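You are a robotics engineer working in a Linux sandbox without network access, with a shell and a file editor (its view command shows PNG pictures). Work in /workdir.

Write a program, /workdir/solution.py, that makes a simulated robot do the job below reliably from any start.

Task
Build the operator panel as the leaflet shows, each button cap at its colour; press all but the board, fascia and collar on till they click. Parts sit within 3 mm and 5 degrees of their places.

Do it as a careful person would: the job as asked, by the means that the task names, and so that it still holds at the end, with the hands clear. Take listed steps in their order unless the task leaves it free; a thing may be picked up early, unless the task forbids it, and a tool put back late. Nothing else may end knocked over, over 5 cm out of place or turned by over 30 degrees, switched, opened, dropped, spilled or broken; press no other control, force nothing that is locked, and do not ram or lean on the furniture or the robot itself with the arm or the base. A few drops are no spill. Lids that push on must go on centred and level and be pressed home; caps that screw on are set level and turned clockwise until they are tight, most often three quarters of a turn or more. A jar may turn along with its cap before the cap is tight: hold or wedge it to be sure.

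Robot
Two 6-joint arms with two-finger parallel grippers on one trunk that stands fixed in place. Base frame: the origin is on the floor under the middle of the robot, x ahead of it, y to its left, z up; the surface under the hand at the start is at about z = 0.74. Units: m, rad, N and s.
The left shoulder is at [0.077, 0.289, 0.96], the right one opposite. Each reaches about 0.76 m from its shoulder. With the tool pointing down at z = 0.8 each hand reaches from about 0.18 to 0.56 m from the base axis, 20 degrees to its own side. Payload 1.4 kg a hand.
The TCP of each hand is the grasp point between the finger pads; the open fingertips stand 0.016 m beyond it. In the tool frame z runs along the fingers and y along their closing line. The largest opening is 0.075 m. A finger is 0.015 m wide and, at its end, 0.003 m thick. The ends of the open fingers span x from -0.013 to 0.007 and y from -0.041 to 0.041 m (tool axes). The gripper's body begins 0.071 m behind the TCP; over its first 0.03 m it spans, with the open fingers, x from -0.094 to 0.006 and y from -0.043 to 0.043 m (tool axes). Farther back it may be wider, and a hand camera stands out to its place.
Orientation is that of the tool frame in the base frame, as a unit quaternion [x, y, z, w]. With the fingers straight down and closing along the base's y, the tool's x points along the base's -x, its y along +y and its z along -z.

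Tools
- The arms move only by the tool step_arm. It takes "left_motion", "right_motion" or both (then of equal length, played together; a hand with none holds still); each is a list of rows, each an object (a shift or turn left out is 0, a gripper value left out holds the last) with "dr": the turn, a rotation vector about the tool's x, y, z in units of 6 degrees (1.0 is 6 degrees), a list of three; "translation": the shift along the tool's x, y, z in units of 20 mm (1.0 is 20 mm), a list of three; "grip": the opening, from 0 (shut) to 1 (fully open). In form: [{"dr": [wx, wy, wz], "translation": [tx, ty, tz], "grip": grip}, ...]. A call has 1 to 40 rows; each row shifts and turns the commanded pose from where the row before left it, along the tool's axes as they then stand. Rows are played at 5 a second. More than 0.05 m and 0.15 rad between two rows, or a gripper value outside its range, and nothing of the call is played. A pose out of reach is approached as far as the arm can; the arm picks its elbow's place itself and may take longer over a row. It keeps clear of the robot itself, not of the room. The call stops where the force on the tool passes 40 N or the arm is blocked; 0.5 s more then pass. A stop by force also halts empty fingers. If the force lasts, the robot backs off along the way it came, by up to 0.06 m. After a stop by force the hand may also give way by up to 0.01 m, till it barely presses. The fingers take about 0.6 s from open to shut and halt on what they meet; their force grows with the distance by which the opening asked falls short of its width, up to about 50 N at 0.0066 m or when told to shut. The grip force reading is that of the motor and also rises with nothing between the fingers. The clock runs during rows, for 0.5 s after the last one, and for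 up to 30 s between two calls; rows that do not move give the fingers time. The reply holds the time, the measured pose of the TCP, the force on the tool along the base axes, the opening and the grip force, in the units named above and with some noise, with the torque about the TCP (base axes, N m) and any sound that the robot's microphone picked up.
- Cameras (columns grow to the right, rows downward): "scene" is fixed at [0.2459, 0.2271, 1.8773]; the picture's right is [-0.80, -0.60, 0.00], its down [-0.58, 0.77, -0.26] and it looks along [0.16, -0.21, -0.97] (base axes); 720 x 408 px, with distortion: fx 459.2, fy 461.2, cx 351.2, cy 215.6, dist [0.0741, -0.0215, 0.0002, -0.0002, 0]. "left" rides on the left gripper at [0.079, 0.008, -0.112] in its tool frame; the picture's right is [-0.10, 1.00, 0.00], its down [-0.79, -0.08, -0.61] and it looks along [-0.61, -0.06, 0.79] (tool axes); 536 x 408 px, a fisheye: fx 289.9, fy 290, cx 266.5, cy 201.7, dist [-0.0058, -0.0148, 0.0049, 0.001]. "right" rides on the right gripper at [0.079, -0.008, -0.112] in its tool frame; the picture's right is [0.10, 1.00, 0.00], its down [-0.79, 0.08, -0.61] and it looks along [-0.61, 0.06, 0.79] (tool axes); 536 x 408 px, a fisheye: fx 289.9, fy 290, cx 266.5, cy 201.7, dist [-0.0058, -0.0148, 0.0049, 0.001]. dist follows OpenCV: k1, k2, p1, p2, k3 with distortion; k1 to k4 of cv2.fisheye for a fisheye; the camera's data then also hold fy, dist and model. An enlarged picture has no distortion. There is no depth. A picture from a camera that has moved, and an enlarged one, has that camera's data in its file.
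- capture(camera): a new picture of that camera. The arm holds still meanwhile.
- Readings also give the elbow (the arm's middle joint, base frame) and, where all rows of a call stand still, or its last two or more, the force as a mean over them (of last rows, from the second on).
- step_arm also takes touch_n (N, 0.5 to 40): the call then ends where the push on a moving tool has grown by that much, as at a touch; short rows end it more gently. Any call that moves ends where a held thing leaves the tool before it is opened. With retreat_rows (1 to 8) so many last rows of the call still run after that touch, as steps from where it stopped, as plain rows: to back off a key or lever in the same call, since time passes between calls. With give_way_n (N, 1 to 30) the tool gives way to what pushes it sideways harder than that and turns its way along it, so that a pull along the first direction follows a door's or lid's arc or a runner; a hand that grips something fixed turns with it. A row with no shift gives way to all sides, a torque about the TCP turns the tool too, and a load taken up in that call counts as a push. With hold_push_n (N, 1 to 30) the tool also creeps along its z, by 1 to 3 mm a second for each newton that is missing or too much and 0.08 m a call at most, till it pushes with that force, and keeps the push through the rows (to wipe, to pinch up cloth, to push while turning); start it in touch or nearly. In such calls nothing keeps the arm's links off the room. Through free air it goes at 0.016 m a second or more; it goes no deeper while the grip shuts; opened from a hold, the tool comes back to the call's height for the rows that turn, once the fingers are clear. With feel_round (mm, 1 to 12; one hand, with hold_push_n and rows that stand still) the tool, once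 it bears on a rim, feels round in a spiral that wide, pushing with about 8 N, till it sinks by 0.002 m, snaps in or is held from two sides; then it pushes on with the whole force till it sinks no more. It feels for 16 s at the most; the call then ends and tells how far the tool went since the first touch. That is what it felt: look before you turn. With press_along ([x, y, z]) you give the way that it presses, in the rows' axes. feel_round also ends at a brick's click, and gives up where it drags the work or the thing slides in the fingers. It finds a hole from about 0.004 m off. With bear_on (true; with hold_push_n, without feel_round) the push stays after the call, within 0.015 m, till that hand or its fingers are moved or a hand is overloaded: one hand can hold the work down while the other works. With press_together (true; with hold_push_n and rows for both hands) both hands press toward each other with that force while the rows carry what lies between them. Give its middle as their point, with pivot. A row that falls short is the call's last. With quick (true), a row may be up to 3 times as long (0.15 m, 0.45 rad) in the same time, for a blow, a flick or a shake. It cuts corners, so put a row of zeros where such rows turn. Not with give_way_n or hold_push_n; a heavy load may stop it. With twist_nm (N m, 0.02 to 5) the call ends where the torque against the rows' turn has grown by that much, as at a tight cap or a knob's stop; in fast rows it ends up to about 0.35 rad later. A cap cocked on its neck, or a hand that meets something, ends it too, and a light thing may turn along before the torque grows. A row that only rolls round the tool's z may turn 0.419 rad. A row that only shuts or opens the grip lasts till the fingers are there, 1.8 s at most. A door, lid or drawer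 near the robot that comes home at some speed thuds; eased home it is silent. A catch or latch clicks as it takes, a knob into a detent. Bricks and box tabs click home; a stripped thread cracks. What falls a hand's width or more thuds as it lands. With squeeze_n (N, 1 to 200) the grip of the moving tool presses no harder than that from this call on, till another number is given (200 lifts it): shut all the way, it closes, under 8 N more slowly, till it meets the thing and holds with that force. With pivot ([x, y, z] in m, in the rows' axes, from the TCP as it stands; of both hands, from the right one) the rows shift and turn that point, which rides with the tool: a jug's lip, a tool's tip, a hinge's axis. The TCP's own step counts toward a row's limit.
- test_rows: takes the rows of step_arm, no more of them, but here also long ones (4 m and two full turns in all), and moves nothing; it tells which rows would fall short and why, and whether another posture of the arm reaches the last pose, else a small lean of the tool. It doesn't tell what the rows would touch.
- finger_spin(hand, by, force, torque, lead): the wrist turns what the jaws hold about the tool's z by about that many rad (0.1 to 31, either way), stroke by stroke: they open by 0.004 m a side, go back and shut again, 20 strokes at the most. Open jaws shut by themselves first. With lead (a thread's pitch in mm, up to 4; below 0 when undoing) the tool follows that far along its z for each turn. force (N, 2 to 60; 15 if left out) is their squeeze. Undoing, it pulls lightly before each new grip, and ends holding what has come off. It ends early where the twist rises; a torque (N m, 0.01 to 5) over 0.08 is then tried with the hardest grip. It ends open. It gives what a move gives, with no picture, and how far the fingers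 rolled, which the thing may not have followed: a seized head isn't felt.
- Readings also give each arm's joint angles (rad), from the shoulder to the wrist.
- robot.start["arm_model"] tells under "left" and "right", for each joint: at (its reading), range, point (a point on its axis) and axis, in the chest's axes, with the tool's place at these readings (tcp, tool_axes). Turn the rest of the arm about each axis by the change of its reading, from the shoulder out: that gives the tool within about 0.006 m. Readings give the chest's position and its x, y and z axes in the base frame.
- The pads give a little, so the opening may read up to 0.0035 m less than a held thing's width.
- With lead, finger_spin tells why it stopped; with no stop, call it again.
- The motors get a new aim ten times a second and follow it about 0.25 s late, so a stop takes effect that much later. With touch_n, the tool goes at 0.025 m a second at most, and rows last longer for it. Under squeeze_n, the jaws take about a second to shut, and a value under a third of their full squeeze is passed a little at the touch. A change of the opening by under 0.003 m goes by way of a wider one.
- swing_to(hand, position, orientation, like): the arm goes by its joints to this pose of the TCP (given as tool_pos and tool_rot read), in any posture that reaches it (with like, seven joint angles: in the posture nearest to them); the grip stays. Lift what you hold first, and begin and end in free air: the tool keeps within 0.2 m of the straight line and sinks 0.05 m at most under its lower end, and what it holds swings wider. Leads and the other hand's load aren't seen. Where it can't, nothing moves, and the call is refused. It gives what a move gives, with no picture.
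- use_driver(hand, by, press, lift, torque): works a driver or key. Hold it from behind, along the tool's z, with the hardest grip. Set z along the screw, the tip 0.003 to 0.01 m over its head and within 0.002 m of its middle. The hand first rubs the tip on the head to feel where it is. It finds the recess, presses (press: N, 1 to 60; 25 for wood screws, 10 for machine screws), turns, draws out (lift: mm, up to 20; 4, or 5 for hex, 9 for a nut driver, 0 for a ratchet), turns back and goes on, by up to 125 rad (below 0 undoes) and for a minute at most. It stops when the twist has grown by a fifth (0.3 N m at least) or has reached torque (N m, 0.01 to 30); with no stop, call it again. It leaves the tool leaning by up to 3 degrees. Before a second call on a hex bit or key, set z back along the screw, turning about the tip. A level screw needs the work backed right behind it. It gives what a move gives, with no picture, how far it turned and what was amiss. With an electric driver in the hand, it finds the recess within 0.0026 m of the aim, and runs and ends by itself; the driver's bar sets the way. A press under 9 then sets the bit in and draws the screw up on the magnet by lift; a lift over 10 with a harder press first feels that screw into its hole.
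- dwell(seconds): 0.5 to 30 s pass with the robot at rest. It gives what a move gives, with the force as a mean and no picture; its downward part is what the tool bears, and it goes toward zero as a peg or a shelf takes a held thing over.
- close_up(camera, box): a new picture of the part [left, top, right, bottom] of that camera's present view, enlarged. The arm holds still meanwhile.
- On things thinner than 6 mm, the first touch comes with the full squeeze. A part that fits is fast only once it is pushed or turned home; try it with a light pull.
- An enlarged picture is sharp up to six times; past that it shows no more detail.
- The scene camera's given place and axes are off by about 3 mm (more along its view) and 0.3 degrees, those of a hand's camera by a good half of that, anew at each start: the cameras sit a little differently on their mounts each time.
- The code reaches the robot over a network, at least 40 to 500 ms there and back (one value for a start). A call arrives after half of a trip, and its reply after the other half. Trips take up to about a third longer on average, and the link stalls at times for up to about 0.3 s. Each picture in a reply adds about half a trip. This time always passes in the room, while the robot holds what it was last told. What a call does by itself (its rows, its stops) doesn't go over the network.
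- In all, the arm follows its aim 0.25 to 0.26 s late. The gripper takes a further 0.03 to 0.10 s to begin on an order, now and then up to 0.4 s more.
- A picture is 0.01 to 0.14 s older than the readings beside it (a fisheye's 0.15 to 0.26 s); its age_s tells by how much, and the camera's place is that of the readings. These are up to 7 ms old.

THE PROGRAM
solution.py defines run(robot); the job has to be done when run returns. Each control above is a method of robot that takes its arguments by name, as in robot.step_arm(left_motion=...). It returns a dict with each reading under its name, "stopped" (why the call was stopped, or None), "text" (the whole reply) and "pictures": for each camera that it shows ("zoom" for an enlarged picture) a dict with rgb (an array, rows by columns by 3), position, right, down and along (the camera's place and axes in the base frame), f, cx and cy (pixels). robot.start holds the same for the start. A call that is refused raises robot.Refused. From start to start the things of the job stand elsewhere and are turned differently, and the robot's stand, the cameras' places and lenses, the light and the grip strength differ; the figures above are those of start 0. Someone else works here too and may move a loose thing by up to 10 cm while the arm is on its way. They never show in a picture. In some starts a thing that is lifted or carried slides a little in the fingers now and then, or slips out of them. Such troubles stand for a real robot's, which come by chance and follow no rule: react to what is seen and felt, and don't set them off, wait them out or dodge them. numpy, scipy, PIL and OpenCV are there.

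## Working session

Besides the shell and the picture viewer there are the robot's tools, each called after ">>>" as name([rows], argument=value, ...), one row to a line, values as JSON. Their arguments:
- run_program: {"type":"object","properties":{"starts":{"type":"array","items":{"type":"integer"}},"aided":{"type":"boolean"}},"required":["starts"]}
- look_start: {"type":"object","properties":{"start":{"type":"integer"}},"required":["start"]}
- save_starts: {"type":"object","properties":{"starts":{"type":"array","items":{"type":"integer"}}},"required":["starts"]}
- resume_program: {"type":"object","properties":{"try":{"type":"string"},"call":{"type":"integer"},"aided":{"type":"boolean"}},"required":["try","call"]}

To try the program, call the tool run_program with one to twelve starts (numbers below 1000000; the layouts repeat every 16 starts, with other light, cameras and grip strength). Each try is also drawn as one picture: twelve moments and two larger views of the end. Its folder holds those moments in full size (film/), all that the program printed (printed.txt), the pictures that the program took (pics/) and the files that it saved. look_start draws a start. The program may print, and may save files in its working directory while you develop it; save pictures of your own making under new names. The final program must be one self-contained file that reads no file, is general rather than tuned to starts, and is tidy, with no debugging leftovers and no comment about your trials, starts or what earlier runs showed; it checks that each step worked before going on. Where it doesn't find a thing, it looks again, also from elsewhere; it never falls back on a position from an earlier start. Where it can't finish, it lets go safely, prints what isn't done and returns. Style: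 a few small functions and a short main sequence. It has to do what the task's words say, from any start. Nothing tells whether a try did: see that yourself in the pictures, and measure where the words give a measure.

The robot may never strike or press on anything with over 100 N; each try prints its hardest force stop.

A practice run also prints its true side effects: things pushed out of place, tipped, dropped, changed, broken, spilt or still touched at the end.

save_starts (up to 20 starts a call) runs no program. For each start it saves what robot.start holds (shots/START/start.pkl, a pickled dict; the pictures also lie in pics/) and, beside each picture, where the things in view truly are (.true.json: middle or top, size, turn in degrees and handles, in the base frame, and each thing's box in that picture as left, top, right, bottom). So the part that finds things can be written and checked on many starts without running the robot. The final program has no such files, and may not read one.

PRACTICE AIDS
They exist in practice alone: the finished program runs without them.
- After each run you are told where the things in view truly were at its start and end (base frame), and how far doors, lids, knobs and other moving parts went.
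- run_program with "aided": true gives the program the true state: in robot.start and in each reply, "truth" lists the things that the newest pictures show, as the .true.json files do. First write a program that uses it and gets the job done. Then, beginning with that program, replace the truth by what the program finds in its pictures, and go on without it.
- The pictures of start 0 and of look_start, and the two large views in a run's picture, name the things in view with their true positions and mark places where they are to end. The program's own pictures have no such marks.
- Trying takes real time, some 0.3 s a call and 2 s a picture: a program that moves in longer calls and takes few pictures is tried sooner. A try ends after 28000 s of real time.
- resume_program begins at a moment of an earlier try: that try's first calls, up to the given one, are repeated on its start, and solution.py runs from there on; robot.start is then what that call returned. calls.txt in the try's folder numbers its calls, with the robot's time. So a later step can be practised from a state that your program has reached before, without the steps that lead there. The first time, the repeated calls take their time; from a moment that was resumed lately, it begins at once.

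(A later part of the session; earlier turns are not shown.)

```bash
cd /workdir; cat src/3_shapes.py src/4_vision.py
```

```text
# ---------------------------------------------------------------- shapes

DARKER, EITHER, LIGHTER, UNSEEN = -1, 0, 1, None
CAP_XS = (-70, -42, -14, 14, 42, 70)
CORNERS = ((-108, 63), (108, 63), (108, -63), (-108, -63))
POTS = ((-85, 32), (-85, -8))
RELAYS = ((-48, -19), (44, -19))
RACK_XS = (-66, -22, 22, 66)
POST = (75, 18)
DISPLAY = (-12, 22)


def ring(x, y, z, hx, hy=None, r=None):
    """A level outline: a circle of radius hx, or a rectangle with corners of radius r."""
    hy, r = (hx, hx) if hy is None else (hy, r or 0)
    angle = (np.arange(4)[:, None] + np.linspace(0, 1, 9 if r > 1 else 2)) * np.pi / 2
    sx, sy = np.array([[1, -1, -1, 1], [1, 1, -1, -1]])[..., None]
    return np.stack([x + sx * (hx - r) + r * np.cos(angle), y + sy * (hy - r) + r * np.sin(angle),
                     z + 0 * angle], -1).reshape(-1, 3)


def line(shade, *outline):
    """A visible outline, with the shade of its inside against its outside."""
    return ring(*outline), shade, False


def block(shade, x, y, heights, *size):
    """A solid prism. It shows its silhouette and hides what lies behind it."""
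    return np.vstack([ring(x, y, z, *size) for z in heights]), shade, True


def lathe(shade, x, y, *profile):
    """A convex solid of revolution through (height, radius) pairs."""
    return np.vstack([ring(x, y, z, r) for z, r in profile]), shade, True


def frame(heights, hx, hy, x0, x1, y0, y1):
    """Four solid bars between a rectangle and an opening in it."""
    spans = ((-hx, x0, -hy, hy), (x1, hx, -hy, hy), (x0, x1, -hy, y0), (x0, x1, y1, hy))
    return [block(UNSEEN, (a + b) / 2, (c + d) / 2, heights, (b - a) / 2, (d - c) / 2)
            for a, b, c, d in spans]


def silhouette(solid):
    """The outline of a solid that is hollow or made of other pieces."""
    return solid[0], solid[1], False


SHAPES = {
    'housing': [
        silhouette(block(EITHER, 0, 0, (2.6, 40), 120, 75, 5)),
        line(LIGHTER, 0, 0, 40, 120, 75, 5), line(DARKER, 0, 0, 40, 117, 72, 1),
        *frame((0, 40), 120, 75, -117, 117, -72, 72), block(UNSEEN, 0, 0, (0, 5), 117, 72),
        block(UNSEEN, 0, 84, (12, 29), 7.5, 9),
        *[piece for x, y in CORNERS for piece in (
            line(LIGHTER, x, y, 40, 8), line(DARKER, x, y, 40, 3), block(UNSEEN, x, y, (0, 39.5), 7))],
        *[line(EITHER, x, y, 11.6, 4.7) for x, y in ((-88, 52), (0, 52), (88, 52), (0, -52))],
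        *[lathe(EITHER, x, -52, (11.6, 2), (19.6, 2), (21.6, 0.8)) for x in (-88, 88)]],
    'rack': [
        block(EITHER, 0, 0, (0.6, 18), 90, 14, 3), line(LIGHTER, 0, 0, 18, 90, 14, 3),
        *[line(DARKER, x, 0, 18, 3.45) for x in RACK_XS]],
    'leaflet': [block(UNSEEN, 0, 108 + z / 5, (z, z + 24), 214, 112 - z / 5) for z in range(0, 312, 24)],
    'board': [
        block(EITHER, 0, 0, (0, 2), 98, 64, 1.5),
        *[line(EITHER, x, -52, 2, 2.9) for x in (-88, 88)],
        *[piece for x in CAP_XS for piece in (
            block(EITHER, x, -47, (2, 8.9), 6, 6),
            lathe(LIGHTER, x, -47, (8.9, 3), (44.4, 3), (46, 1.4)))],
        *[piece for x, y in POTS for piece in (
            block(EITHER, x, y, (2, 10.7), 7, 7),
            lathe(EITHER, x, y, (10.7, 3.4), (44.4, 3.4), (46, 1.8)))],
        block(EITHER, *POST, (2, 19.6), 12, 12),
        lathe(EITHER, *POST, (19.6, 7.7), (52, 7.7), (54, 5.7)),
        block(EITHER, -2, -18, (2, 22), 15, 10.5), block(EITHER, 50, 55, (2, 12.7), 20, 5),
        block(EITHER, *DISPLAY, (2, 9.7), 33, 13), block(UNSEEN, *DISPLAY, (9.7, 16), 28, 8.5),
        *[piece for x, y in RELAYS for piece in (
            block(EITHER, x, y, (2, 5.6), 11, 9), line(LIGHTER, x, y, 13.6, 5.5, 3.5),
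            block(UNSEEN, x, y, (5.6, 13), 6, 4))]],
    'fascia': [
        silhouette(block(DARKER, 0, 0, (5, 13), 120, 75, 5)),
        *frame((5, 13), 120, 75, -50, 26, 4, 40),
        line(EITHER, *DISPLAY, 13, 38, 18), line(EITHER, *POST, 13, 9.1),
        *[line(DARKER, x, y, 13, 3.5) for x, y in CORNERS],
        *[line(EITHER, x, y, 13, 4.2) for x, y in POTS],
        *[piece for x in CAP_XS for piece in (
            line(DARKER, x, -47, 13, 4), line(LIGHTER, x, -68.6, 13, 9.3, 1.8))]],
    'screen': [block(EITHER, 0, 0, (0.5, 15), 36, 15.8, 1.2), line(EITHER, 0, 0, 15.3, 33.5, 13)],
    'relay': [block(EITHER, 0, 0, (0.5, 18.8), 11, 8.9, 0.6), line(EITHER, 0, 0, 18.8, 11, 8.9, 1.1)],
    'rivet': [lathe(EITHER, 0, 0, (15.2, 7), (24.5, 7), (26, 5.9)), line(EITHER, 0, 0, 26, 5.9),
              lathe(EITHER, 0, 0, (0, 1.3), (2.35, 2.8), (15.2, 2.8))],
    'window': [block(EITHER, 0, 0, (6, 14.5), 44, 24, 3), line(LIGHTER, 0, 0, 14.5, 44, 24, 3),
               line(DARKER, 0, 0, 14.5, 34, 14), block(UNSEEN, 0, 0, (0, 6), 37, 17)],
    'cap': [lathe(EITHER, 0, 0, (0.3, 9), (14.7, 9), (16, 8)), line(EITHER, 0, 0, 16, 8)],
    'knob': [lathe(EITHER, 0, 0, (0.4, 10.9), (16.6, 10.9), (17.8, 10)), line(EITHER, 0, 0, 17.8, 10)],
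    'collar': [block(EITHER, 0, 0, (0.5, 8.8), 22), line(LIGHTER, 0, 0, 8.8, 22), line(DARKER, 0, 0, 8.8, 8.7)],
    'mushroom': [lathe(EITHER, 0, 0, (10, 18), (19, 18), (21.7, 16)), line(EITHER, 0, 0, 21.7, 16),
                 block(EITHER, 0, 0, (0.4, 10), 12)],
}
SYMMETRY = {'housing': 1, 'leaflet': 1, 'board': 1, 'fascia': 1, 'rack': 2, 'screen': 2, 'relay': 2, 'window': 2}


class Thing:
    """Something on the table, with the pose at which it was last seen."""

    def __init__(self, kind, pose, colour=None):
        self.kind, self.pose, self.colour = kind, pose, colour
        self.pieces = SHAPES[kind]
        self.solids = [points for points, _, solid in self.pieces if solid]
        self.points = np.vstack(self.solids)
        self.boxes = np.array([[points.min(0), points.max(0)] for points in self.solids])
        self.size = self.points.max(0) * [2, 2, 1]
        self.middle = np.array([0, 0, self.size[2] / 2])
        self.round = kind not in SYMMETRY
        self.sureness = 0
        self.loose = kind not in ('housing', 'rack', 'leaflet')

    def __str__(self):
        return f'{self.colour} cap' if self.kind == 'cap' else self.kind

    def body(self):
        return apply(self.pose, self.points)

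    def centre(self):
        return apply(self.pose, self.middle)


# ---------------------------------------------------------------- pictures

BENCH = np.array([105, 150, 183])
HUES = {'red': (-20, 12), 'orange': (12, 35), 'yellow': (35, 70), 'green': (90, 175),
        'blue': (219, 255)}
FINGER = np.array([[x, y, z] for x, z, thick in (
    (4.2, 16, 2), (5.7, 14, 2.8), (-6.2, 16, 2), (-9.2, 13, 2.8), (5.7, -14, 7.7), (-30, -11, 7.7))
    for y in (0.4, thick)])
FINGER_ROOT = np.array([[x, y, z] for x, z, thick in (
    (6, -11, 7.5), (-30, -11, 7.5), (6, -66, 32), (-100, -56, 24)) for y in (0, thick)])
PALM = np.array([[x, y, z] for x in (10, -108) for y in (-75, 75) for z in (-58, -110)])


def both_fingers(points, width):
    return [(points + [0, width / 2, 0]) * [1, side, 1] for side in (1, -1)]


def picture_pose(picture):
    axes = np.c_[picture['right'], picture['down'], picture['along']]
    return twist(np.r_[np.multiply(picture['position'], 1000) - TABLE,
                       Rotation.from_matrix(axes).as_rotvec()])


def hidden(points, eye, boxes):
    """Tells for each point and box whether the box lies between the point and the eye."""
    ray = eye - points
    start = points + ray / norm(ray, axis=1, keepdims=True)
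    crossings = (boxes - start[:, None, None]) / (ray[:, None, None] + 1e-9)
    enter, leave = crossings.min(2).max(-1), crossings.max(2).min(-1)
    return (enter < leave) & (leave > 0) & (enter < 1)


class View:
    """A close-up from a hand camera, with the camera's true pose."""

    def __init__(self, picture, camera, tool, width, gain):
        self.rgb, self.camera, self.tool, self.gain = picture['rgb'], camera, tool, gain
        self.f, self.c = picture['f'], np.array([picture['cx'], picture['cy']])
        self.smooth = cv2.GaussianBlur(self.rgb.astype(np.float32), (0, 0), 0.8)
        self.eye, self.from_world = camera[:3, 3], inv(camera)
        hand = [PALM, *both_fingers(FINGER, width), *both_fingers(FINGER_ROOT, width)]
        self.hand = self.cover([apply(tool, points) for points in hand], 3 + self.f / 130)

    def depth(self, points):
        return apply(self.from_world, points)[..., 2]

    def in_front(self, points):
        return points[self.depth(points) > 30]

    def pixels(self, points):
        local = apply(self.from_world, points)
        return self.c + self.f * local[..., :2] / np.maximum(local[..., 2:], 1)

    def rays(self, pixels):
        flat = (pixels - self.c) / self.f
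        return np.concatenate([flat, np.ones_like(flat[..., :1])], -1) @ self.camera[:3, :3].T

    def ground(self, pixels, z):
        """Where the rays through some pixels meet the height z."""
        rays = self.rays(pixels)
        return self.eye + rays * (z - self.eye[2]) / np.minimum(rays[..., 2:], -1e-3)

    def cover(self, hulls, margin=0):
        """A mask of what some convex bodies cover."""
        mask = np.zeros(self.rgb.shape[:2], np.uint8)
        for points in filter(len, hulls):
            outline = cv2.convexHull(np.clip(self.pixels(points), -9999, 9999).round().astype(np.int32))
            cv2.fillConvexPoly(mask, outline, 1)
            if margin:
                cv2.polylines(mask, [outline], True, 1, int(2 * margin))
        return mask > 0

    def at(self, image, pixels):
        u, v = np.float32(pixels[..., 0]), np.float32(pixels[..., 1])
        return cv2.remap(image, u, v, cv2.INTER_LINEAR, borderMode=cv2.BORDER_REPLICATE)

    def clear(self, pixels):
        """Tells which pixels are in the picture and not on the hand."""
        good = ((pixels > 3) & (pixels < np.array(self.hand.shape[::-1]) - 4)).all(-1)
        good[good] = ~self.hand[tuple(pixels[good].astype(int).T[::-1])]
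        return good

    def bench_gain(self):
        """The gains that bring the table top to its usual colour."""
        hue, saturation, _ = cv2.split(cv2.cvtColor(self.smooth, cv2.COLOR_RGB2HSV))
        bench = (abs(hue - 205) < 15) & (abs(saturation - 0.5) < 0.2)
        return BENCH / np.median(self.smooth[bench], 0) if bench.mean() > 0.1 else np.ones(3)

    @cached_property
    def colours(self):
        """A mask for each colour name."""
        hue, saturation, value = cv2.split(cv2.cvtColor(np.float32(self.smooth * self.gain), cv2.COLOR_RGB2HSV))
        hue = np.where(hue > 330, hue - 360, hue)
        masks = {name: (hue >= low) & (hue < high) & (saturation > 0.33) & (value > 35)
                 for name, (low, high) in HUES.items()}
        masks['bench'] = (hue > 192) & (hue < 219) & (saturation > 0.28) & (value > 50)
        rest = ~np.any(list(masks.values()), 0)
        masks['black'], masks['white'] = rest & (value < 110), rest & (value >= 110)
        return {name: mask & ~self.hand for name, mask in masks.items()}

    @cached_property
    def stencil(self):
        """The same view with a light table and everything else dark."""
        other = copy(self)
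        other.smooth = cv2.GaussianBlur(np.float32(np.dstack([self.colours['bench']] * 3)) * 100, (0, 0), 1.2)
        return other

    def outline(self, pieces, T, others=()):
        """Points on the outlines of a shape at pose T that can be seen, with normals and shades."""
        found, eye = [], apply(inv(T), self.eye)
        for index, (points, shade, _) in enumerate(pieces):
            world = apply(T, points)
            depth = self.depth(world)
            edge_on = np.ptp(points[:, 2]) < 0.5 and eye[2] - points[0, 2] < 0.15 * norm(eye - points.mean(0))
            if shade is UNSEEN or edge_on or depth.min() < 10:
                continue
            pixels = self.pixels(world)
            i = cv2.convexHull(np.float32(pixels), returnPoints=False).ravel()
            j = np.roll(i, -1)
            side = pixels[j] - pixels[i]
            length = norm(side, axis=1) + 1e-9
            ends = np.cumsum(length)
            count = int(np.clip(ends[-1] / 6, 12, 3000))
            along = (np.arange(count) + 0.5) * ends[-1] / count
            k = np.searchsorted(ends, along)
            t = 1 - (ends[k] - along) / length[k]
            t = (t * depth[i[k]] / (t * depth[i[k]] + (1 - t) * depth[j[k]]))[:, None]
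            found.append(np.c_[points[i[k]] * (1 - t) + points[j[k]] * t,
                               side[k, ::-1] * [1, -1] / length[k, None],
                               np.full((count, 2), (shade, index))])
        found = np.vstack(found + [np.zeros((0, 7))])
        found = found[self.clear(self.pixels(apply(T, found[:, :3])))]
        solid = np.flatnonzero([piece[2] for piece in pieces])
        boxes = np.array([[points.min(0), points.max(0)] for points, _, _ in pieces])[solid]
        behind = hidden(found[:, :3], eye, boxes)
        found = found[~(behind & (found[:, 6:] != solid)).any(1)]
        for other in others:
            local = inv(other.pose)
            found = found[~hidden(apply(local @ T, found[:, :3]), apply(local, self.eye), other.boxes).any(1)]
        return found[:, :3], found[:, 3:5], found[:, 5]

    def edges(self, pixels, normals, shades, reach):
        """The way along each normal to the nearest good edge, and how much that edge counts."""
        steps = np.arange(-reach - 1.5, reach + 1.6, 0.5)
        across = pixels[:, None] + normals[:, None] * steps[:, None]
        along = (normals[:, ::-1] * [1, -1])[:, None]
        profile = sum(self.at(self.smooth, across + k * along) for k in (-1, 0, 1)) / 3
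        change = profile[:, 4:] - profile[:, :-4]
        size = norm(change, axis=2) * (change.sum(2) * shades[:, None] <= 0)
        before, middle, after = size[:, :-2], size[:, 1:-1], size[:, 2:]
        strength = middle * np.sqrt(70 / (profile[:, 3:-3].mean(2) + 5))
        score = ((middle >= before) & (middle > after)) * strength / (strength + 25)
        k = (score * np.exp(-0.72 * (steps[3:-3] / reach) ** 2)).argmax(1)
        a, b, c, strength, score = (m[np.arange(len(k)), k] for m in (before, middle, after, strength, score))
        way = steps[3:-3][k] + 0.25 * (a - c) / np.minimum(a - 2 * b + c, -1e-6)
        good = (score > 0) & (strength > 5)
        return way * good, good * strength / (strength + 12)

    def fit(self, pieces, T, spread, others=(), axes=None, prior=None, reaches=(10, 6, 4, 3, 2)):
        """Moves a shape onto the picture's edges.

        The shape is expected at the prior pose, within spread along and about the given axes.
        Returns its pose, the share of its outline that was found, and the pose's covariance.
        """
        prior = T if prior is None else prior
        axes = prior if axes is None else axes
        stiffness = np.diag(1 / np.square(spread))
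        for reach in reaches:
            points, normals, shades = self.outline(pieces, T, others)
            if len(points) < 10:
                return prior, 0, inv(stiffness)
            zoom = max(self.f / np.median(self.depth(apply(T, points))) / 5, 1)
            reach *= zoom
            pixels = self.pixels(apply(T, points))
            way, worth = self.edges(pixels, normals, shades, reach)
            goals = pixels + normals * way[:, None]
            for scale in (reach / 2, reach / 3, reach / 4):
                world = apply(T, points)
                pixels = self.pixels(world)
                miss = ((goals - pixels) * normals).sum(1)
                weight = worth / (1 + (miss / scale) ** 2) ** 2 * 60 / len(points)
                slope = np.c_[self.f * normals, -((pixels - self.c) * normals).sum(1)]
                slope = slope / self.depth(world)[:, None] @ (self.from_world @ axes)[:3, :3]
                slope = np.c_[slope, np.cross(apply(inv(axes), world), slope)]
                normal = slope.T @ (slope * weight[:, None]) + stiffness
                pull = slope.T @ (weight * miss) - stiffness @ untwist(inv(axes) @ T @ inv(prior) @ axes)
                T = axes @ twist(np.linalg.solve(normal, pull)) @ inv(axes) @ T
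        return T, np.mean((worth > 0) & (abs(miss) < 1.2 * zoom)), inv(normal)

    def search(self, pieces, guesses, span, others=()):
        """Slides a shape over the picture, from each guess; returns the pose that matches best."""
        blurred = cv2.GaussianBlur(self.smooth, (0, 0), 1.5)
        slope = cv2.Sobel(blurred, -1, 1, 0) + 1j * cv2.Sobel(blurred, -1, 0, 1)
        slope = np.take_along_axis(slope, abs(slope).argmax(2)[..., None], 2)[..., 0]
        field = slope ** 2 / (abs(slope) + 1e-6) / (abs(slope) + 25) * ~self.hand
        field = np.float32(np.dstack([field.real, field.imag]))
        best = (-1, guesses[0])
        for T in guesses:
            points, normals, _ = self.outline(pieces, T, others)
            if len(points) < 10:
                continue
            keep = slice(None, None, 1 + len(points) // 300)
            world, (nx, ny) = apply(T, points[keep]), normals[keep].T
            middle = world.mean(0)
            most = min(span * self.f / self.depth(middle), 80)
            moves = np.mgrid[-most:most:2.5, -most:most:2.5].reshape(2, -1).T
            seen = self.at(field, self.pixels(world) + moves[:, None])
            scores = (seen * np.c_[nx * nx - ny * ny, 2 * nx * ny]).sum(2).mean(1)
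            if scores.max() > best[0]:
                moved = self.eye + self.depth(middle) * self.rays(self.pixels(middle) + moves[scores.argmax()])
                best = (scores.max(), shift(*(moved - middle)) @ T)
        return best[1]

    def locate(self, pieces, guess, spread, span, others=(), tries=6):
        """Fits a shape that stands on the table from a rough guess, first by its silhouette."""
        body = [(pieces[0][0], DARKER, True)]
        jitter = np.random.default_rng(0).normal(size=(tries, 6)) * np.minimum(spread, (0, 0, 99, 1, 1, 0.1))
        best = (guess, 0, None)
        for k in range(tries):
            T = self.stencil.search(body, [guess @ twist(jitter[k] * 0.7 * (k > 0))], span, others)
            T = self.stencil.fit(body, T, spread, others, prior=guess, reaches=(30, 20, 12, 8))[0]
            best = max(best, self.fit(pieces, T, spread, others, prior=guess), key=lambda found: found[1])
            if best[1] > 0.85:
                break
        return best


def blobs(mask, least):
    """The connected patches of a mask, as arrays of pixels, largest first."""
    opened = cv2.morphologyEx(np.uint8(mask), cv2.MORPH_OPEN, np.ones((3, 3), np.uint8))
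    _, labels, stats, _ = cv2.connectedComponentsWithStats(opened)
    order = [k for k in np.argsort(-stats[:, 4]) if k and stats[k, 4] >= least]
    return [np.argwhere(labels == k)[:, ::-1].astype(float) for k in order]


def rectangle(view, blob, z):
    """The pose on the table, length and width of the rectangle round a blob at height z."""
    (x, y), (a, b), angle = cv2.minAreaRect(np.float32(view.ground(blob, z)[:, :2]))
    return shift(x, y) @ turn('z', (angle + 90 * (b > a)) * DEG), max(a, b), min(a, b)
```

```bash
cd /workdir; cat src/5_arm.py
```

```text
# ---------------------------------------------------------------- arms

OPEN = 75
FISHEYE = np.array([536, 408])


def sweep(base, start, end, step):
    """Poses from start to end, the wrist going round the arm's base and the tool turning evenly."""
    ends = []
    for T in (start, end):
        x, y, z = (inv(base) @ T @ WRIST)[:3, 3]
        yaw, roll, lean = Rotation.from_matrix((T @ DOWN)[:3, :3]).as_euler('ZXY')
        ends.append(np.array([np.arctan2(y, x), np.hypot(x, y), z, wrap(yaw - np.arctan2(y, x)), roll, lean]))

    def poses(count):
        a, r, z, yaw, roll, lean = np.linspace(*ends, count + 1).T
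        return (base @ turn('z', a) @ shift(r, 0, z) @ turn('z', yaw) @ turn('x', roll)
                @ turn('y', lean) @ DOWN @ inv(WRIST))

    trial = poses(16)
    moves = untwist(inv(trial[:-1]) @ trial[1:])
    bends = abs(np.diff(np.clip(inverse(inv(base) @ trial), LOW, HIGH), axis=0))
    longest = max(norm(moves[:, :3], axis=1).max() / step, norm(moves[:, 3:], axis=1).max() / 0.13, bends.max() / 0.17)
    return poses(int(16 * longest) + 1)[1:]


class Arm:
    """One arm, moved by true poses of its tool."""

    def __init__(self, robot, side):
        self.robot, self.side = robot, side
        self.calibration = Calibration(side)
        self.base = self.calibration.base
        self.sounds, self.hold, self.other = [], None, None
        self.take(robot.dwell(seconds=1))
        self.picture = robot.capture(camera=side)['pictures'][side]
        self.given_mount = inv(self.reading) @ picture_pose(self.picture)
        self.mount = self.given_mount
        self.gain = np.ones(3)

    def take(self, reply):
        side = self.side
        self.reading = twist(np.r_[np.multiply(reply[side + '_tool_pos'], 1000) - TABLE,
                                   Rotation.from_quat(reply[side + '_tool_rot']).as_rotvec()])
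        self.width = reply[side + '_width'] * 1000
        self.force, self.stopped, self.at_rest = reply[side + '_wrist_force'][2], reply['stopped'], False
        self.sounds += re.findall(r'\b(snap|click|pop)\b', ' '.join(re.findall('heard:.*', reply.get('text', ''))))

    @property
    def pose(self):
        return self.calibration.true_pose(self.reading)

    def clicked(self):
        """Tells whether a part has clicked home, and not popped out again, since the last pick."""
        return bool(self.sounds) and self.sounds[-1] != 'pop'

    def still_holds(self):
        self.take(self.robot.dwell(seconds=0.5))
        return self.width > self.hold.width - 4

    def step(self, rows, **options):
        self.take(self.robot.step_arm(**{self.side + '_motion': rows}, **options))

    def rows(self, commands):
        """The rows that lead from where the tool is through some commands."""
        commands = np.concatenate([[self.reading], commands])
        moves = untwist(inv(commands[:-1]) @ commands[1:])
        return [{'translation': list(move[:3] / 20), 'dr': list(move[3:] / (6 * DEG))} for move in moves]

    def go(self, *stations, step=40, width=None):
        """Moves through some poses in free air, step millimetres a row at the most."""
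        starts = [self.pose, *stations[:-1]]
        path = np.concatenate([sweep(self.base, a, b, step) for a, b in zip(starts, stations)])
        rows = self.rows(self.calibration.command(path)) + [{}]
        if width is not None:
            rows[0]['grip'] = min(width / OPEN, 1)
        for first in range(0, len(rows), 40):
            self.step(rows[first:first + 40])
            if self.stopped:
                raise Trouble(f'the {self.side} arm was {self.stopped}')

    def height_over(self, pose):
        return (self.pose - pose)[2, 3]

    def lower(self, pose):
        """Comes down to a pose in short steps, so that no joint turns back. Tells if it got there."""
        lag = 0
        for _ in range(20):
            height = self.height_over(pose)
            if height < 2 or lag > 11 or (lag > 3 and self.force > 6):
                break
            drop = height / np.ceil(height / 7)
            self.go(shift(z=height - drop) @ pose, step=4)
            short = self.height_over(pose) - (height - drop)
            lag = lag + short if short > 0.4 * drop else 0
        return height < 3

    def rise(self, height):
        """Goes straight up, also when the command lay deep in what was under the tool."""
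        goal = shift(z=height) @ self.pose
        for _ in range(3):
            if self.height_over(goal) < -height / 2:
                self.go(goal, step=8)

    def press(self, pose, point, force):
        """Presses a point of the tool's frame down, with the tool at a pose, and eases off."""
        forces = force * np.r_[np.linspace(0, 1, 8), np.ones(5), np.linspace(1, 0, 6)]
        heights = np.interp(np.arange(len(forces)), (-1, 5), (self.height_over(pose), 0))
        self.step(self.rows(self.calibration.command(shift(z=heights) @ pose, forces, point)) + [{}])

    def press_home(self, depth, point, force):
        """Presses down by some depth, harder each time, until there is a click."""
        pose = shift(z=-depth) @ self.pose
        for push in (force, force + 5, force + 10):
            if not self.clicked():
                self.press(pose, point, push)

    def grip(self, width):
        self.step([{'grip': min(width / OPEN, 1)}, {}, {}, {}])

    def station(self, inward, radius, z, pitch, swivel=0):
        """A pose by its bearing from the arm's base toward the other arm; angles in degrees."""
        bearing = inward * DEG * (1 if self.side == 'right' else -1)
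        return (shift(*BASES[self.side][:2]) @ turn('z', bearing) @ shift(radius, 0, z)
                @ turn('z', swivel * DEG) @ turn('y', -pitch * DEG) @ DOWN)

    def fisheye(self, points, tool):
        """Where points lie in the camera's whole picture when the tool is at some pose."""
        local = apply(inv(tool @ self.mount), points)
        off = norm(local[..., :2], axis=-1, keepdims=True) + 1e-9
        return (local[..., :2] / off * np.arctan2(off, local[..., 2:]) * self.picture['f']
                + [self.picture['cx'], self.picture['cy']])

    def come_to_rest(self):
        """Waits till the arm has stood still for longer than a picture takes to arrive."""
        for _ in range(5):
            if not self.at_rest:
                before = self.reading
                self.take(self.robot.dwell(seconds=0.5))
                self.at_rest = norm((self.reading - before)[:3, 3]) < 2

    def close_up(self, box):
        self.come_to_rest()
        picture = self.robot.close_up(camera=self.side, box=[int(edge) for edge in box])['pictures']['zoom']
        self.reading = picture_pose(picture) @ inv(self.given_mount)
        return View(picture, self.pose @ self.mount, self.pose, self.width, self.gain)

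    def look(self, points, margin=10):
        """A close-up of some points and a margin round them."""
        padded = np.concatenate([np.atleast_2d(points) + way for way in np.r_[np.eye(3), -np.eye(3)] * margin])
        pixels = np.clip(self.fisheye(padded, self.pose), 0, FISHEYE)
        half = np.maximum(np.ptp(pixels, axis=0) / 2, 45)
        middle = np.clip((pixels.min(0) + pixels.max(0)) / 2, half, FISHEYE - half)
        return self.close_up([*(middle - half), *(middle + half)])

    def learn(self, view, seen, covariance, home):
        """Improves the calibration with a landmark that was seen at one pose and is at another."""
        self.calibration.learn(self.reading, inv(view.tool) @ seen, home, covariance)
```

```bash
cd /workdir; cat src/6_survey.py src/7_plan.py
```

```text
# ---------------------------------------------------------------- calibrating

RESTING = np.array([20, 20, 3, 0.01, 0.01, 0.3])
UNCALIBRATED = np.array([30, 30, 25, 0.06, 0.06, 0.1])
PARKED = (-45, 250, 260, 0)
OVERVIEWS = ((30, 370, 300, 15), (30, 410, 300, 25), (45, 400, 300, 25), (15, 370, 300, 20),
             (40, 300, 270, 5), (55, 340, 300, 15))


def fingertips(arm):
    """Where the open fingers truly are, from where they were expected, and how sure that is."""
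    fingers = both_fingers(FINGER, arm.width)
    view = arm.look(apply(arm.pose, np.vstack(fingers)), 4)
    view.hand = view.cover([apply(view.tool, [[x, y, z] for y in (-70, 70) for x, z in (
        (6.5, -9), (6.5, -50), (-100, -50), (-30, 35))])])
    pieces = [(finger, DARKER, False) for finger in fingers]
    T = view.search(pieces, view.tool @ shift(*np.outer((-0.5, 0, 0.87), np.arange(-3, 4, 1.5))), 5)
    T, quality, _ = view.fit(pieces, T, (1.5, 1.5, 1.5, 0.002, 0.002, 0.003), prior=view.tool)
    return quality, (inv(view.tool) @ T)[:3, 3]


def find_mount(arm):
    """Corrects the place of the camera on the hand by the sight of the fingers."""
    sights = []
    for station in (PARKED, (-20, 330, 260, 0), (0, 300, 240, 0), (20, 300, 240, 0)):
        arm.go(arm.station(*station), width=OPEN)
        sights.append(fingertips(arm))
        if sum(quality > 0.85 for quality, _ in sights) == 2:
            break
    best = sorted(sights, key=lambda sight: -sight[0])[:2]
    arm.mount = shift(*-np.mean([offset for _, offset in best], 0)) @ arm.given_mount


def housing_in(view):
    """The pose of the housing in a wide view, and its covariance; or None."""
    for blob in blobs(view.colours['white'], 1500):
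        T, length, width = rectangle(view, blob, 19)
        if 200 < length < 360 and 120 < width < 260:
            facing = T @ turn('z', np.pi * (T[0, 1] < 0))
            T, quality, covariance = view.locate(SHAPES['housing'], facing, UNCALIBRATED, 20)
            if quality > 0.75:
                return T, covariance
    return None


def find_housing(arm, housing):
    """Looks for the housing. Its first sighting fixes its pose for both arms."""
    for station in OVERVIEWS:
        arm.go(arm.station(*station))
        view = arm.close_up(WIDE)
        view.gain = arm.gain = view.bench_gain()
        found = housing_in(view)
        if found:
            housing = housing or Thing('housing', level(found[0]))
            arm.learn(view, *found, housing.pose)
            return housing
    raise Trouble('the housing was not found')


def varied_views(arm, housing, count):
    """Poses that show the housing, in postures as unlike each other as can be."""
    inward, radius, z, swivel, pitch = np.mgrid[0:65:8, 240:560:40, 140:300:50, -45:46:15, -10:41:10].reshape(5, -1)
    poses = arm.station(inward, radius, z, pitch, swivel)
    q, room = arm.calibration.joints(poses)
    pixels = arm.fisheye(apply(housing.pose, ring(0, 0, 30, 110, 65)), poses)
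    good = ((room > 0.15) & ((pixels > (40, 15)) & (pixels < (496, 300))).all((1, 2))
            & (pixels[..., 1].mean(1) < 200) & (norm(poses[:, :3, 3] - housing.centre(), axis=1) < 290)
            & (poses[:, 0, 3] < housing.centre()[0]) & ((poses @ arm.mount)[:, 0, 3] > 190))
    poses, q = poses[good], q[good]
    distance = norm(q - arm.calibration.joints(arm.pose)[0], axis=1)
    chosen = []
    for _ in range(min(count, len(poses))):
        chosen.append(distance.argmax())
        distance = np.minimum(distance, norm(q - q[chosen[-1]], axis=1))
    return poses[sorted(chosen, key=lambda k: q[k, 5])]


def calibrate(arm, housing):
    for pose in varied_views(arm, housing, 8):
        arm.go(pose)
        view = arm.look(housing.body(), 15)
        T, quality, covariance = view.locate(housing.pieces, housing.pose, UNCALIBRATED, 30)
        if quality > 0.75:
            arm.learn(view, T, covariance, housing.pose)
    if len(arm.calibration.sights) < 5:
        raise Trouble(f'the {arm.side} arm could not be calibrated')


# ---------------------------------------------------------------- finding things

WIDE = (90, 15, 446, 270)
SURVEY = ((40, 390, 300, 15), (5, 390, 300, 15), (-25, 390, 300, 15),
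          (-25, 230, 260, 0), (10, 230, 260, 0), (45, 230, 260, 0))
SECOND_SURVEY = ((55, 330, 230, 0), (40, 480, 260, 25), (20, 480, 260, 25), (20, 330, 230, 0),
                 (-10, 330, 230, 0), (-10, 470, 260, 20), (-45, 330, 250, 5), (-10, 170, 230, -10),
                 (35, 170, 230, -10), (70, 230, 240, 0))
KINDS_BY_COLOUR = {'red': ('mushroom',), 'orange': ('cap', 'relay'), 'yellow': ('cap', 'collar'),
                   'green': ('cap',), 'blue': ('cap', 'screen'),
                   'white': ('cap', 'knob', 'rivet', 'window', 'screen')}

INVENTORY = {'rack': 1, 'board': 1, 'screen': 1, 'relay': 2, 'fascia': 1, 'rivet': 4,
             'window': 1, 'cap': 6, 'knob': 2, 'collar': 1, 'mushroom': 1}


def colour_of(view, pixels):
    """The strong colour that fills a good part of some pixels, else white."""
    index = tuple(np.clip(pixels, 0, len(view.rgb) - 1).astype(int).T[::-1])
    shares = {name: view.colours[name][index].mean() for name in HUES}
    name = max(shares, key=shares.get)
    return name if shares[name] > 0.3 else 'white'


class Bench:
    """The table and what is known to stand on it."""

    def __init__(self, housing):
        x, y, yaw = np.mgrid[-150:151:8, 130:300:5, -14:15:1.5].reshape(3, -1)
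        self.stands = housing.pose @ shift(x, y) @ turn('z', yaw * DEG)
        self.votes = np.zeros(len(x))
        self.things = [housing, Thing('leaflet', self.stands[0])]
        self.edge = np.zeros((0, 2), np.float32)

    def all(self, kind):
        return [thing for thing in self.things if thing.kind == kind]

    def one(self, kind):
        return next(iter(self.all(kind)), None)

    def others(self, thing):
        return [other for other in self.things if other is not thing]

    def missing(self):
        return [kind for kind, count in INVENTORY.items() if len(self.all(kind)) < count]

    def add(self, thing):
        """Adds a part. Of two in one place, or of too many of a kind, the least sure is dropped."""
        self.things.append(thing)
        rivals = [other for other in self.things if other.loose
                  and norm(other.centre() - thing.centre()) < (other.size[1] + thing.size[1]) / 3]
        crowd = rivals if len(rivals) > 1 else self.all(thing.kind)
        if len(rivals) > 1 or len(crowd) > INVENTORY[thing.kind]:
            self.things.remove(min(crowd, key=lambda other: other.sureness if other.loose else np.inf))

    def panel(self):
        """The housing and the parts that are fitted to it."""
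        return [thing for thing in self.things if not thing.loose and thing.kind not in ('rack', 'leaflet')]

    def unexplained(self, view, mask):
        """The part of a mask that lies over the table and on nothing that is known."""
        edge = np.linspace(self.edge, np.roll(self.edge, 1, 0), 30).reshape(-1, 2)
        table = view.cover([view.in_front(np.c_[edge, np.zeros(len(edge))])])
        table = cv2.erode(np.uint8(table), np.ones((7, 7), np.uint8)) > 0
        known = view.cover([view.in_front(thing.body()) for thing in self.things], 2 + view.f / 250)
        return mask & table & ~view.hand & ~known

    def extend(self, view):
        """Adds the table top that a wide view shows."""
        for blob in blobs(view.colours['bench'], 3000):
            points = view.ground(blob[::7], 0)
            points = points[norm(points - view.eye, axis=1) < 900, :2]
            self.edge = cv2.convexHull(np.float32(np.r_[self.edge, points]))[:, 0]

    def add_rack(self, view):
        """Looks for the rack in front of the housing."""
        guess = self.one('housing').pose @ shift(y=-150)
        T, quality, _ = view.locate(SHAPES['rack'], guess, RESTING, 40, self.things, 1)
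        if quality > 0.8 and view.clear(view.pixels(apply(T, ring(0, 0, 9, 90, 14)))).all():
            self.things.append(Thing('rack', level(T)))

    def place_leaflet(self, view):
        """Lets a view vote for the poses of the leaflet that have paper inside and table outside."""
        table = cv2.GaussianBlur(np.float32(view.colours['bench']) - 0.5, (0, 0), 1)
        table[view.cover([view.in_front(thing.body()) for thing in self.things if thing.kind != 'leaflet'])] = 0
        for margin in (-15, -4, 4, 15):
            rim = [(x, abs(margin) * (0.42 if margin < 0 else -1), max(-margin, 0)) for x in range(-180, 181, 40)]
            rim += [(side * (210 + 2 * margin), 0.42 * z, z) for side in (-1, 1) for z in range(8, 80, 12)]
            pixels = view.pixels(apply(self.stands, rim))
            self.votes += np.sign(margin) * (view.at(table, pixels) * view.clear(pixels)).sum(1)
        self.one('leaflet').pose = self.stands[self.votes.argmax()]

    def add_plate(self, arm, view, kind, colour):
        """Looks for the board or the fascia by its colour."""
        for blob in blobs(self.unexplained(view, view.colours[colour]), 500)[:2]:
            T, length, width = rectangle(view, blob, 5)
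            if 120 < length < 300 and 60 < width < 220 and not self.one(kind):
                near = arm.look(apply(T, ring(0, 0, 20, 110, 70)), 25)
                guesses = T @ turn('z', np.arange(4) * np.pi / 2)
                T, quality, _ = max((near.locate(SHAPES[kind], guess, RESTING, 40, self.things, 2)
                                     for guess in guesses), key=lambda found: found[1])
                if quality > 0.7:
                    self.add(Thing(kind, level(T)))

    def identify(self, view, point):
        """The small part that a close-up shows near a point, or None."""
        patches = blobs(self.unexplained(view, ~view.colours['bench']), 150)
        if not patches:
            return None
        blob = min(patches, key=lambda blob: norm(blob - view.pixels(point), axis=1).min())
        T, length, _ = rectangle(view, blob, 12)
        colour = colour_of(view, blob)
        best = (0.72, None)
        for kind in KINDS_BY_COLOUR[colour]:
            thing = Thing(kind, T, colour)
            yaws = [0] if thing.round else range(0, 180, 6)
            guess = view.search(thing.pieces, T @ turn('z', np.multiply(yaws, DEG)), 8 + length / 4, self.things)
            found, quality, _ = view.fit(thing.pieces, guess, RESTING * [1, 1, 0.5, 1, 1, 1], self.things)
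            if quality > best[0] and abs(found[2, 3]) < 6:
                thing.pose, thing.sureness = level(found), quality - norm(point - view.eye) / 3000
                best = (quality, thing)
        return best[1]

    def drop_absent(self, view):
        """Forgets the loose parts in whose place a view shows bare table."""
        for thing in [thing for thing in self.things if thing.loose]:
            if view.depth(thing.body()).min() > 40 and view.clear(view.pixels(thing.body())).all():
                covered = view.cover([apply(thing.pose, solid) for solid in thing.solids])
                if view.colours['bench'][covered].mean() > 0.65:
                    self.things.remove(thing)

    def scan(self, arm):
        """Takes a wide view and brings what is known up to date with it."""
        view = arm.close_up(WIDE)
        self.extend(view)
        self.drop_absent(view)
        self.place_leaflet(view)
        if not self.one('rack'):
            self.add_rack(view)
        for kind, colour in (('board', 'green'), ('fascia', 'black')):
            if not self.one(kind):
                self.add_plate(arm, view, kind, colour)
        for blob in blobs(self.unexplained(view, ~view.colours['bench']), 25):
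            T, length, width = rectangle(view, blob, 12)
            point = apply(T, [0, 0, 12])
            if 6 < width < 90 and length < 130 and norm(point - view.eye) < 680:
                thing = self.identify(arm.look(point, length / 2 + 16), point)
                if thing:
                    self.add(thing)



def first_look(arms):
    """Calibrates both arms on the housing and looks over the table."""
    bench = None
    arms[1].go(arms[1].station(*PARKED))
    for arm in arms:
        find_mount(arm)
        housing = find_housing(arm, bench and bench.one('housing'))
        calibrate(arm, housing)
        bench = bench or Bench(housing)
        for station in SURVEY:
            arm.go(arm.station(*station))
            bench.scan(arm)
        arm.go(arm.station(*PARKED))
    return bench

# ---------------------------------------------------------------- planning

# A grip: its middle (x, y), the height of the fingertips, the turn of the closing line from
# the part's y axis in degrees, the width between the fingers, and a cost.
GRIPS = {
    'board': [*[(x, -47, 27, 90, 34, 0) for x in (-56, -28, 0, 28, 56)],
              *[(*POST, 31, yaw, 15.4, 0.3) for yaw in range(0, 180, 30)],
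              (-85, 12, 27, 0, 46.8, 0.3)],
    'fascia': [(-85, 22, 6, 90, 70, 0.2), *[(x, 57.5, 6, 0, 35, 0) for x in (-26, -12, 2)]],
    'screen': [(0, 0, 5, 0, 32, 0), (0, 0, 5, 90, 72, 2.5)],
    'relay': [(0, 0, low, yaw, width, low / 60) for low in (6, 10) for yaw, width in ((0, 18), (90, 22))],
    'rivet': [(0, 0, 19.3, 0, 14, 0)],
    'window': [(0, 0, 9, 0, 48, 0)],
    'cap': [(0, 0, 5, 0, 18, 0)],
    'knob': [(0, 0, 5, 0, 22, 0)],
    'collar': [(0, 0, 2.8, 0, 44, 0)],
    'mushroom': [(0, 0, 9, 0, 36, 0)],
}
PITCHES = np.arange(-10, 61, 5) * DEG
PAD = shift(z=10)
PLAY = 7
TRANSFER = 1.5
GRID_ORIGIN, GRID_SIZE = np.array([0, -750]), np.array([1200, 1600])


def hand_points(gap):
    """Points on the hand's outside, about gap apart, and the finger that each moves with."""
    finger = []
    for z in np.arange(16, -62, -gap * 0.7):
        back = np.interp(-z, (-16, 0, 11, 23, 54), (-6, -18, -30, -44, -100))
        thick = np.interp(-z, (-16, 0, 11, 45, 66), (2.2, 5, 7.5, 20, 32))
        finger += [(x, y, z) for x in np.linspace(6, back, 2 + int((6 - back) / gap / (1 + (z < -20))))
                   for y in np.linspace(0, thick, 2 + int(thick / gap / 1.5))]
    palm = [(x, y, -56) for x in np.linspace(16, -114, 2 + int(80 / gap)) for y in np.linspace(-52, 52, 2 + int(60 / gap))]
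    wrist = [(x, y, z) for x, z in ((16, -100), (-114, -100), (-5, -200), (-83, -200)) for y in (-58, 0, 58)]
    camera = [(88 + 22 * np.cos(a), y, -120 + 22 * np.sin(a))
              for a in np.linspace(-0.6, 2.4, 2 + int(30 / gap)) for y in np.linspace(-26, 26, 2 + int(40 / gap))]
    points = np.r_[finger, np.multiply(finger, (1, -1, 1)), palm, wrist, camera]
    sides = np.repeat([1, -1, 0], [len(finger), len(finger), len(points) - 2 * len(finger)])
    return points, np.outer(sides, (0, 0.5, 0))


FINE_HAND, COARSE_HAND = hand_points(6), hand_points(30)


def underside(thing, margin):
    """Points over the footprint of a thing and a margin round it."""
    hx, hy = thing.size[:2] / 2 + margin
    x, y = np.meshgrid(np.linspace(-hx, hx, 2 + int(hx / 5)), np.linspace(-hy, hy, 2 + int(hy / 5)))
    return np.c_[x.ravel(), y.ravel(), np.full(x.size, 0.5)]


class Relief:
    """The heights of what stands on the table, with the small loose parts kept apart."""

    def __init__(self, bench, things):
        self.small = [thing for thing in things if thing.loose and thing.size[0] < 100]
        self.fixed, self.low = np.ones(GRID_SIZE, np.float32), np.zeros(GRID_SIZE, np.float32)
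        self.owner = np.zeros(GRID_SIZE, np.int32)
        self.paint(self.fixed, bench.edge, 0, 0)
        solids = [apply(thing.pose, solid) for thing in things if thing not in self.small for solid in thing.solids]
        for solid in sorted(solids, key=lambda solid: solid[:, 2].max()):
            self.paint(self.fixed, solid, solid[:, 2].max(), 1)
        for k, thing in enumerate(self.small):
            self.paint(self.low, thing.body(), thing.body()[:, 2].max() + 4, 4)
            self.paint(self.owner, thing.body(), 1 << k, 4)

    @staticmethod
    def paint(layer, points, value, margin):
        outline = cv2.convexHull((points[:, :2] - GRID_ORIGIN)[:, ::-1].round().astype(np.int32))
        cv2.fillConvexPoly(layer, outline, float(value))
        if margin:
            cv2.polylines(layer, [outline], True, float(value), 2 * margin)

    def clash(self, points):
        """For sets of points: whether they hit something fixed, and a bit for each small part hit."""
        i, j = np.moveaxis(np.clip(points[..., :2] - GRID_ORIGIN + 0.5, 0, GRID_SIZE - 1).astype(np.int32), -1, 0)
        z = points[..., 2]
        return (z < self.fixed[i, j]).any(-1), np.bitwise_or.reduce(self.owner[i, j] * (z < self.low[i, j]), -1)

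    def cost(self, points):
        hit, bits = self.clash(points)
        return np.where(hit, np.inf, TRANSFER * np.bitwise_count(bits))

    def in_the_way(self, points):
        bits = self.clash(points)[1]
        return [thing for k, thing in enumerate(self.small) if bits >> k & 1]


class Grasp:
    """Ways to hold a part: tool poses in the part's frame, openings to come with, and costs."""

    def __init__(self, tool, width, cost):
        self.tool, self.width, self.cost = tool, width, cost
        self.opening = np.minimum(width + PLAY, OPEN)

    def __getitem__(self, k):
        return Grasp(self.tool[k], self.width[k], self.cost[k])

    def hand(self, poses, model=FINE_HAND):
        points, spread = model
        return apply(poses, points + spread * np.asarray(self.opening)[..., None, None])


def presses_of(thing):
    """Grips that set the fingertips on top of a part, on its frame if it has one."""
    spans = [(0, 0)] if thing.round else [(0, thing.size[1] - 9), (90, min(thing.size[0] - 9, 73))]
    return [(0, 0, thing.size[2] + 1, yaw, span - PLAY, 0) for yaw, span in spans]


def grasps_of(thing, grips=None):
    flips = (0, 180) if SYMMETRY.get(thing.kind) == 1 else (0,)
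    x, y, low, yaw, width, cost, flip, pitch = np.array(
        [(*grip, flip, pitch) for grip in grips or GRIPS[thing.kind] for flip in flips for pitch in PITCHES]).T
    z = low + 6 * np.cos(pitch) + 5.5 * abs(np.sin(pitch))
    tool = shift(x, y, z) @ turn('z', (yaw + flip) * DEG) @ turn('y', -pitch) @ DOWN @ inv(PAD)
    grasps = Grasp(tool, width, cost + 0.7 * (pitch - 0.2) ** 2)
    points = grasps.hand(tool)[:, :, None]
    return grasps[~((points > thing.boxes[:, 0]) & (points < thing.boxes[:, 1])).all(-1).any((1, 2))]


def turns_of(thing, count=24):
    """The turns that leave a part as it was."""
    count = SYMMETRY.get(thing.kind, count)
    return turn('z', np.arange(count) * 2 * np.pi / count)


def reach_costs(arm, relief, poses, grasps, fine):
    """The cost of having the hand in each grasp (last axis) at each pose of the part."""
    tools = poses[..., None, :, :] @ grasps.tool
    q, room = arm.calibration.joints(tools)
    costs = np.where(room > 0.03, 2 * np.maximum(0.35 - room, 0) + 0.15 * (q[..., 4:] ** 2).sum(-1), np.inf)
    index = np.nonzero(np.isfinite(costs))
    for first in range(0, len(index[0]), 2000):
        part = tuple(axis[first:first + 2000] for axis in index)
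        points = grasps[part[-1]].hand(tools[part], FINE_HAND if fine else COARSE_HAND)
        costs[part] += relief.cost(points)
        if fine:
            costs[part] += np.where(arm.calibration.joints(shift(z=45) @ tools[part])[1] > 0, 0, np.inf)
            for way in ((3, 0, 0), (-3, 0, 0), (0, 3, 0), (0, -3, 0)):
                costs[part] += 0.25 * (relief.cost(points + way) > 0)
    return costs


def resting_places(bench, relief, thing, keep_free):
    """Poses in which a part can be set down for a while, away from some points, and their costs."""
    if thing.kind == 'rivet':
        poses = bench.one('rack').pose @ shift(np.array(RACK_XS), 0, 2.5)
        return poses, relief.cost(apply(poses, ring(0, 0, 20, 5)))
    big = thing.size[0] > 100
    yaws = [0] if thing.round else np.arange(0, 360 / SYMMETRY[thing.kind], 20)
    x, y, yaw = (a.ravel() for a in np.meshgrid(np.arange(200, 680, 24), np.arange(-420, 540, 24), yaws))
    poses = shift(x, y) @ turn('z', yaw * DEG)
    poses = poses[np.isfinite(relief.cost(apply(poses, ring(0, 0, 0.5, *thing.size[:2] / 2 + 8))))]
    if len(keep_free):
        poses = poses[KDTree(keep_free[:, :2]).query(poses[:, :2, 3])[0] > norm(thing.size[:2]) / 2 + 15]
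    costs = relief.cost(apply(poses, underside(thing, 8 if big else 16)))
    costs += norm(poses[:, :2, 3] - bench.one('housing').pose[:2, 3], axis=1) / 1000
    keep = np.argsort(costs, kind='stable')[:min(np.isfinite(costs).sum(), 4000)]
    keep = keep[::1 + len(keep) // (2000 if big else 700)]
    return poses[keep], costs[keep]


class Transfer:
    """One arm takes a part in some grasp from where it is to a pose; room is the space that takes."""

    def __init__(self, arm, thing, grasp, start, end, final, relief):
        self.arm, self.thing, self.grasp, self.start, self.end, self.final = arm, thing, grasp, start, end, final
        points = np.vstack([*grasp.hand(np.array([start, end]) @ grasp.tool), apply(end, underside(thing, 8))])
        self.room, self.blockers = points[points[:, 2] < 35], relief.in_the_way(points)


def costs_at(arms, relief, thing, grasps, poses, fine=True):
    """The costs of having a part at some poses, by its turn, the arm and the grasp (last axes)."""
    turned = poses[..., None, :, :] @ turns_of(thing, 24 if fine else 12)
    return np.stack([reach_costs(arm, relief, turned, grasps, fine) for arm in arms], -2)


def cheapest_way(start, end, stops, stop_costs, grasp_costs):
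    """The cost of the best chain of transfers, its first arm and grasp, and its stops.

    start, end and each of stops hold the costs of being there by arm and grasp.
    Without an end, the first stop is the goal.
    """
    values, onwards = [np.full(start.shape, np.inf) if end is None else end], []
    for _ in range(1 if end is None else 3):
        further = 0 if end is None else TRANSFER + (stops + grasp_costs + values[-1]).min((1, 2))
        onwards.append(stop_costs + further)
        values.append(np.minimum(values[0], (stops + onwards[-1][:, None, None]).min(0, initial=np.inf)))
    total = start + grasp_costs + values.pop()
    first = way = np.unravel_index(total.argmin(), total.shape)
    chain = []
    while onwards and (stops[:, *way] + onwards[-1]).min(initial=np.inf) < values[0][way]:
        chain.append((stops[:, *way] + onwards.pop()).argmin())
        way = np.unravel_index((stops[chain[-1]] + grasp_costs + values[len(onwards)]).argmin(), total.shape)
    return total.min(), first, chain


def plan(bench, arms, thing, goals, keep_free=(), hold=None):
    """The cost of bringing a part to one of some goals, or out of the way, and the first transfer.

    Stops on the way are first judged roughly, and exactly once they are part of the best chain.
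    """
    relief = Relief(bench, bench.others(thing))
    grasps, turns = hold.grasp() if hold else grasps_of(thing), turns_of(thing)
    costs = partial(costs_at, arms, relief, thing, grasps)
    here = np.zeros((1, 1, 1)) if hold else costs(thing.pose)
    there = None if goals is None else costs(goals) + 4 * tilt(goals)[:, None, None, None]
    ends = here.min(0), None if goals is None else there.min((0, 1))
    cost, way, chain = cheapest_way(*ends, here[:0], np.zeros(0), grasps.cost)
    if cost > TRANSFER + 0.5 and np.isfinite(here).any():
        places, place_costs = resting_places(bench, relief, thing, keep_free)
        stops = np.concatenate([costs(some, False).min(1) for some in np.array_split(places, 1 + len(places) // 100)])
        exact = {}
        while True:
            cost, way, chain = cheapest_way(*ends, stops, place_costs, grasps.cost)
            if cost == np.inf or exact.keys() >= set(chain):
                break
            for n in chain:
                exact[n] = costs(places[n])
                stops[n] = exact[n].min(0)
    if cost == np.inf:
        return cost, None
    poses, there = (places[chain[0]], exact[chain[0]]) if chain else (goals[:, None], there)
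    end = (poses @ turns).reshape(-1, 4, 4)[there[..., *way].argmin()]
    start = thing.pose @ turns[here[:, *way].argmin()]
    return cost, Transfer(arms[way[0]], thing, grasps[way[1]], start, end, not chain, relief)
```

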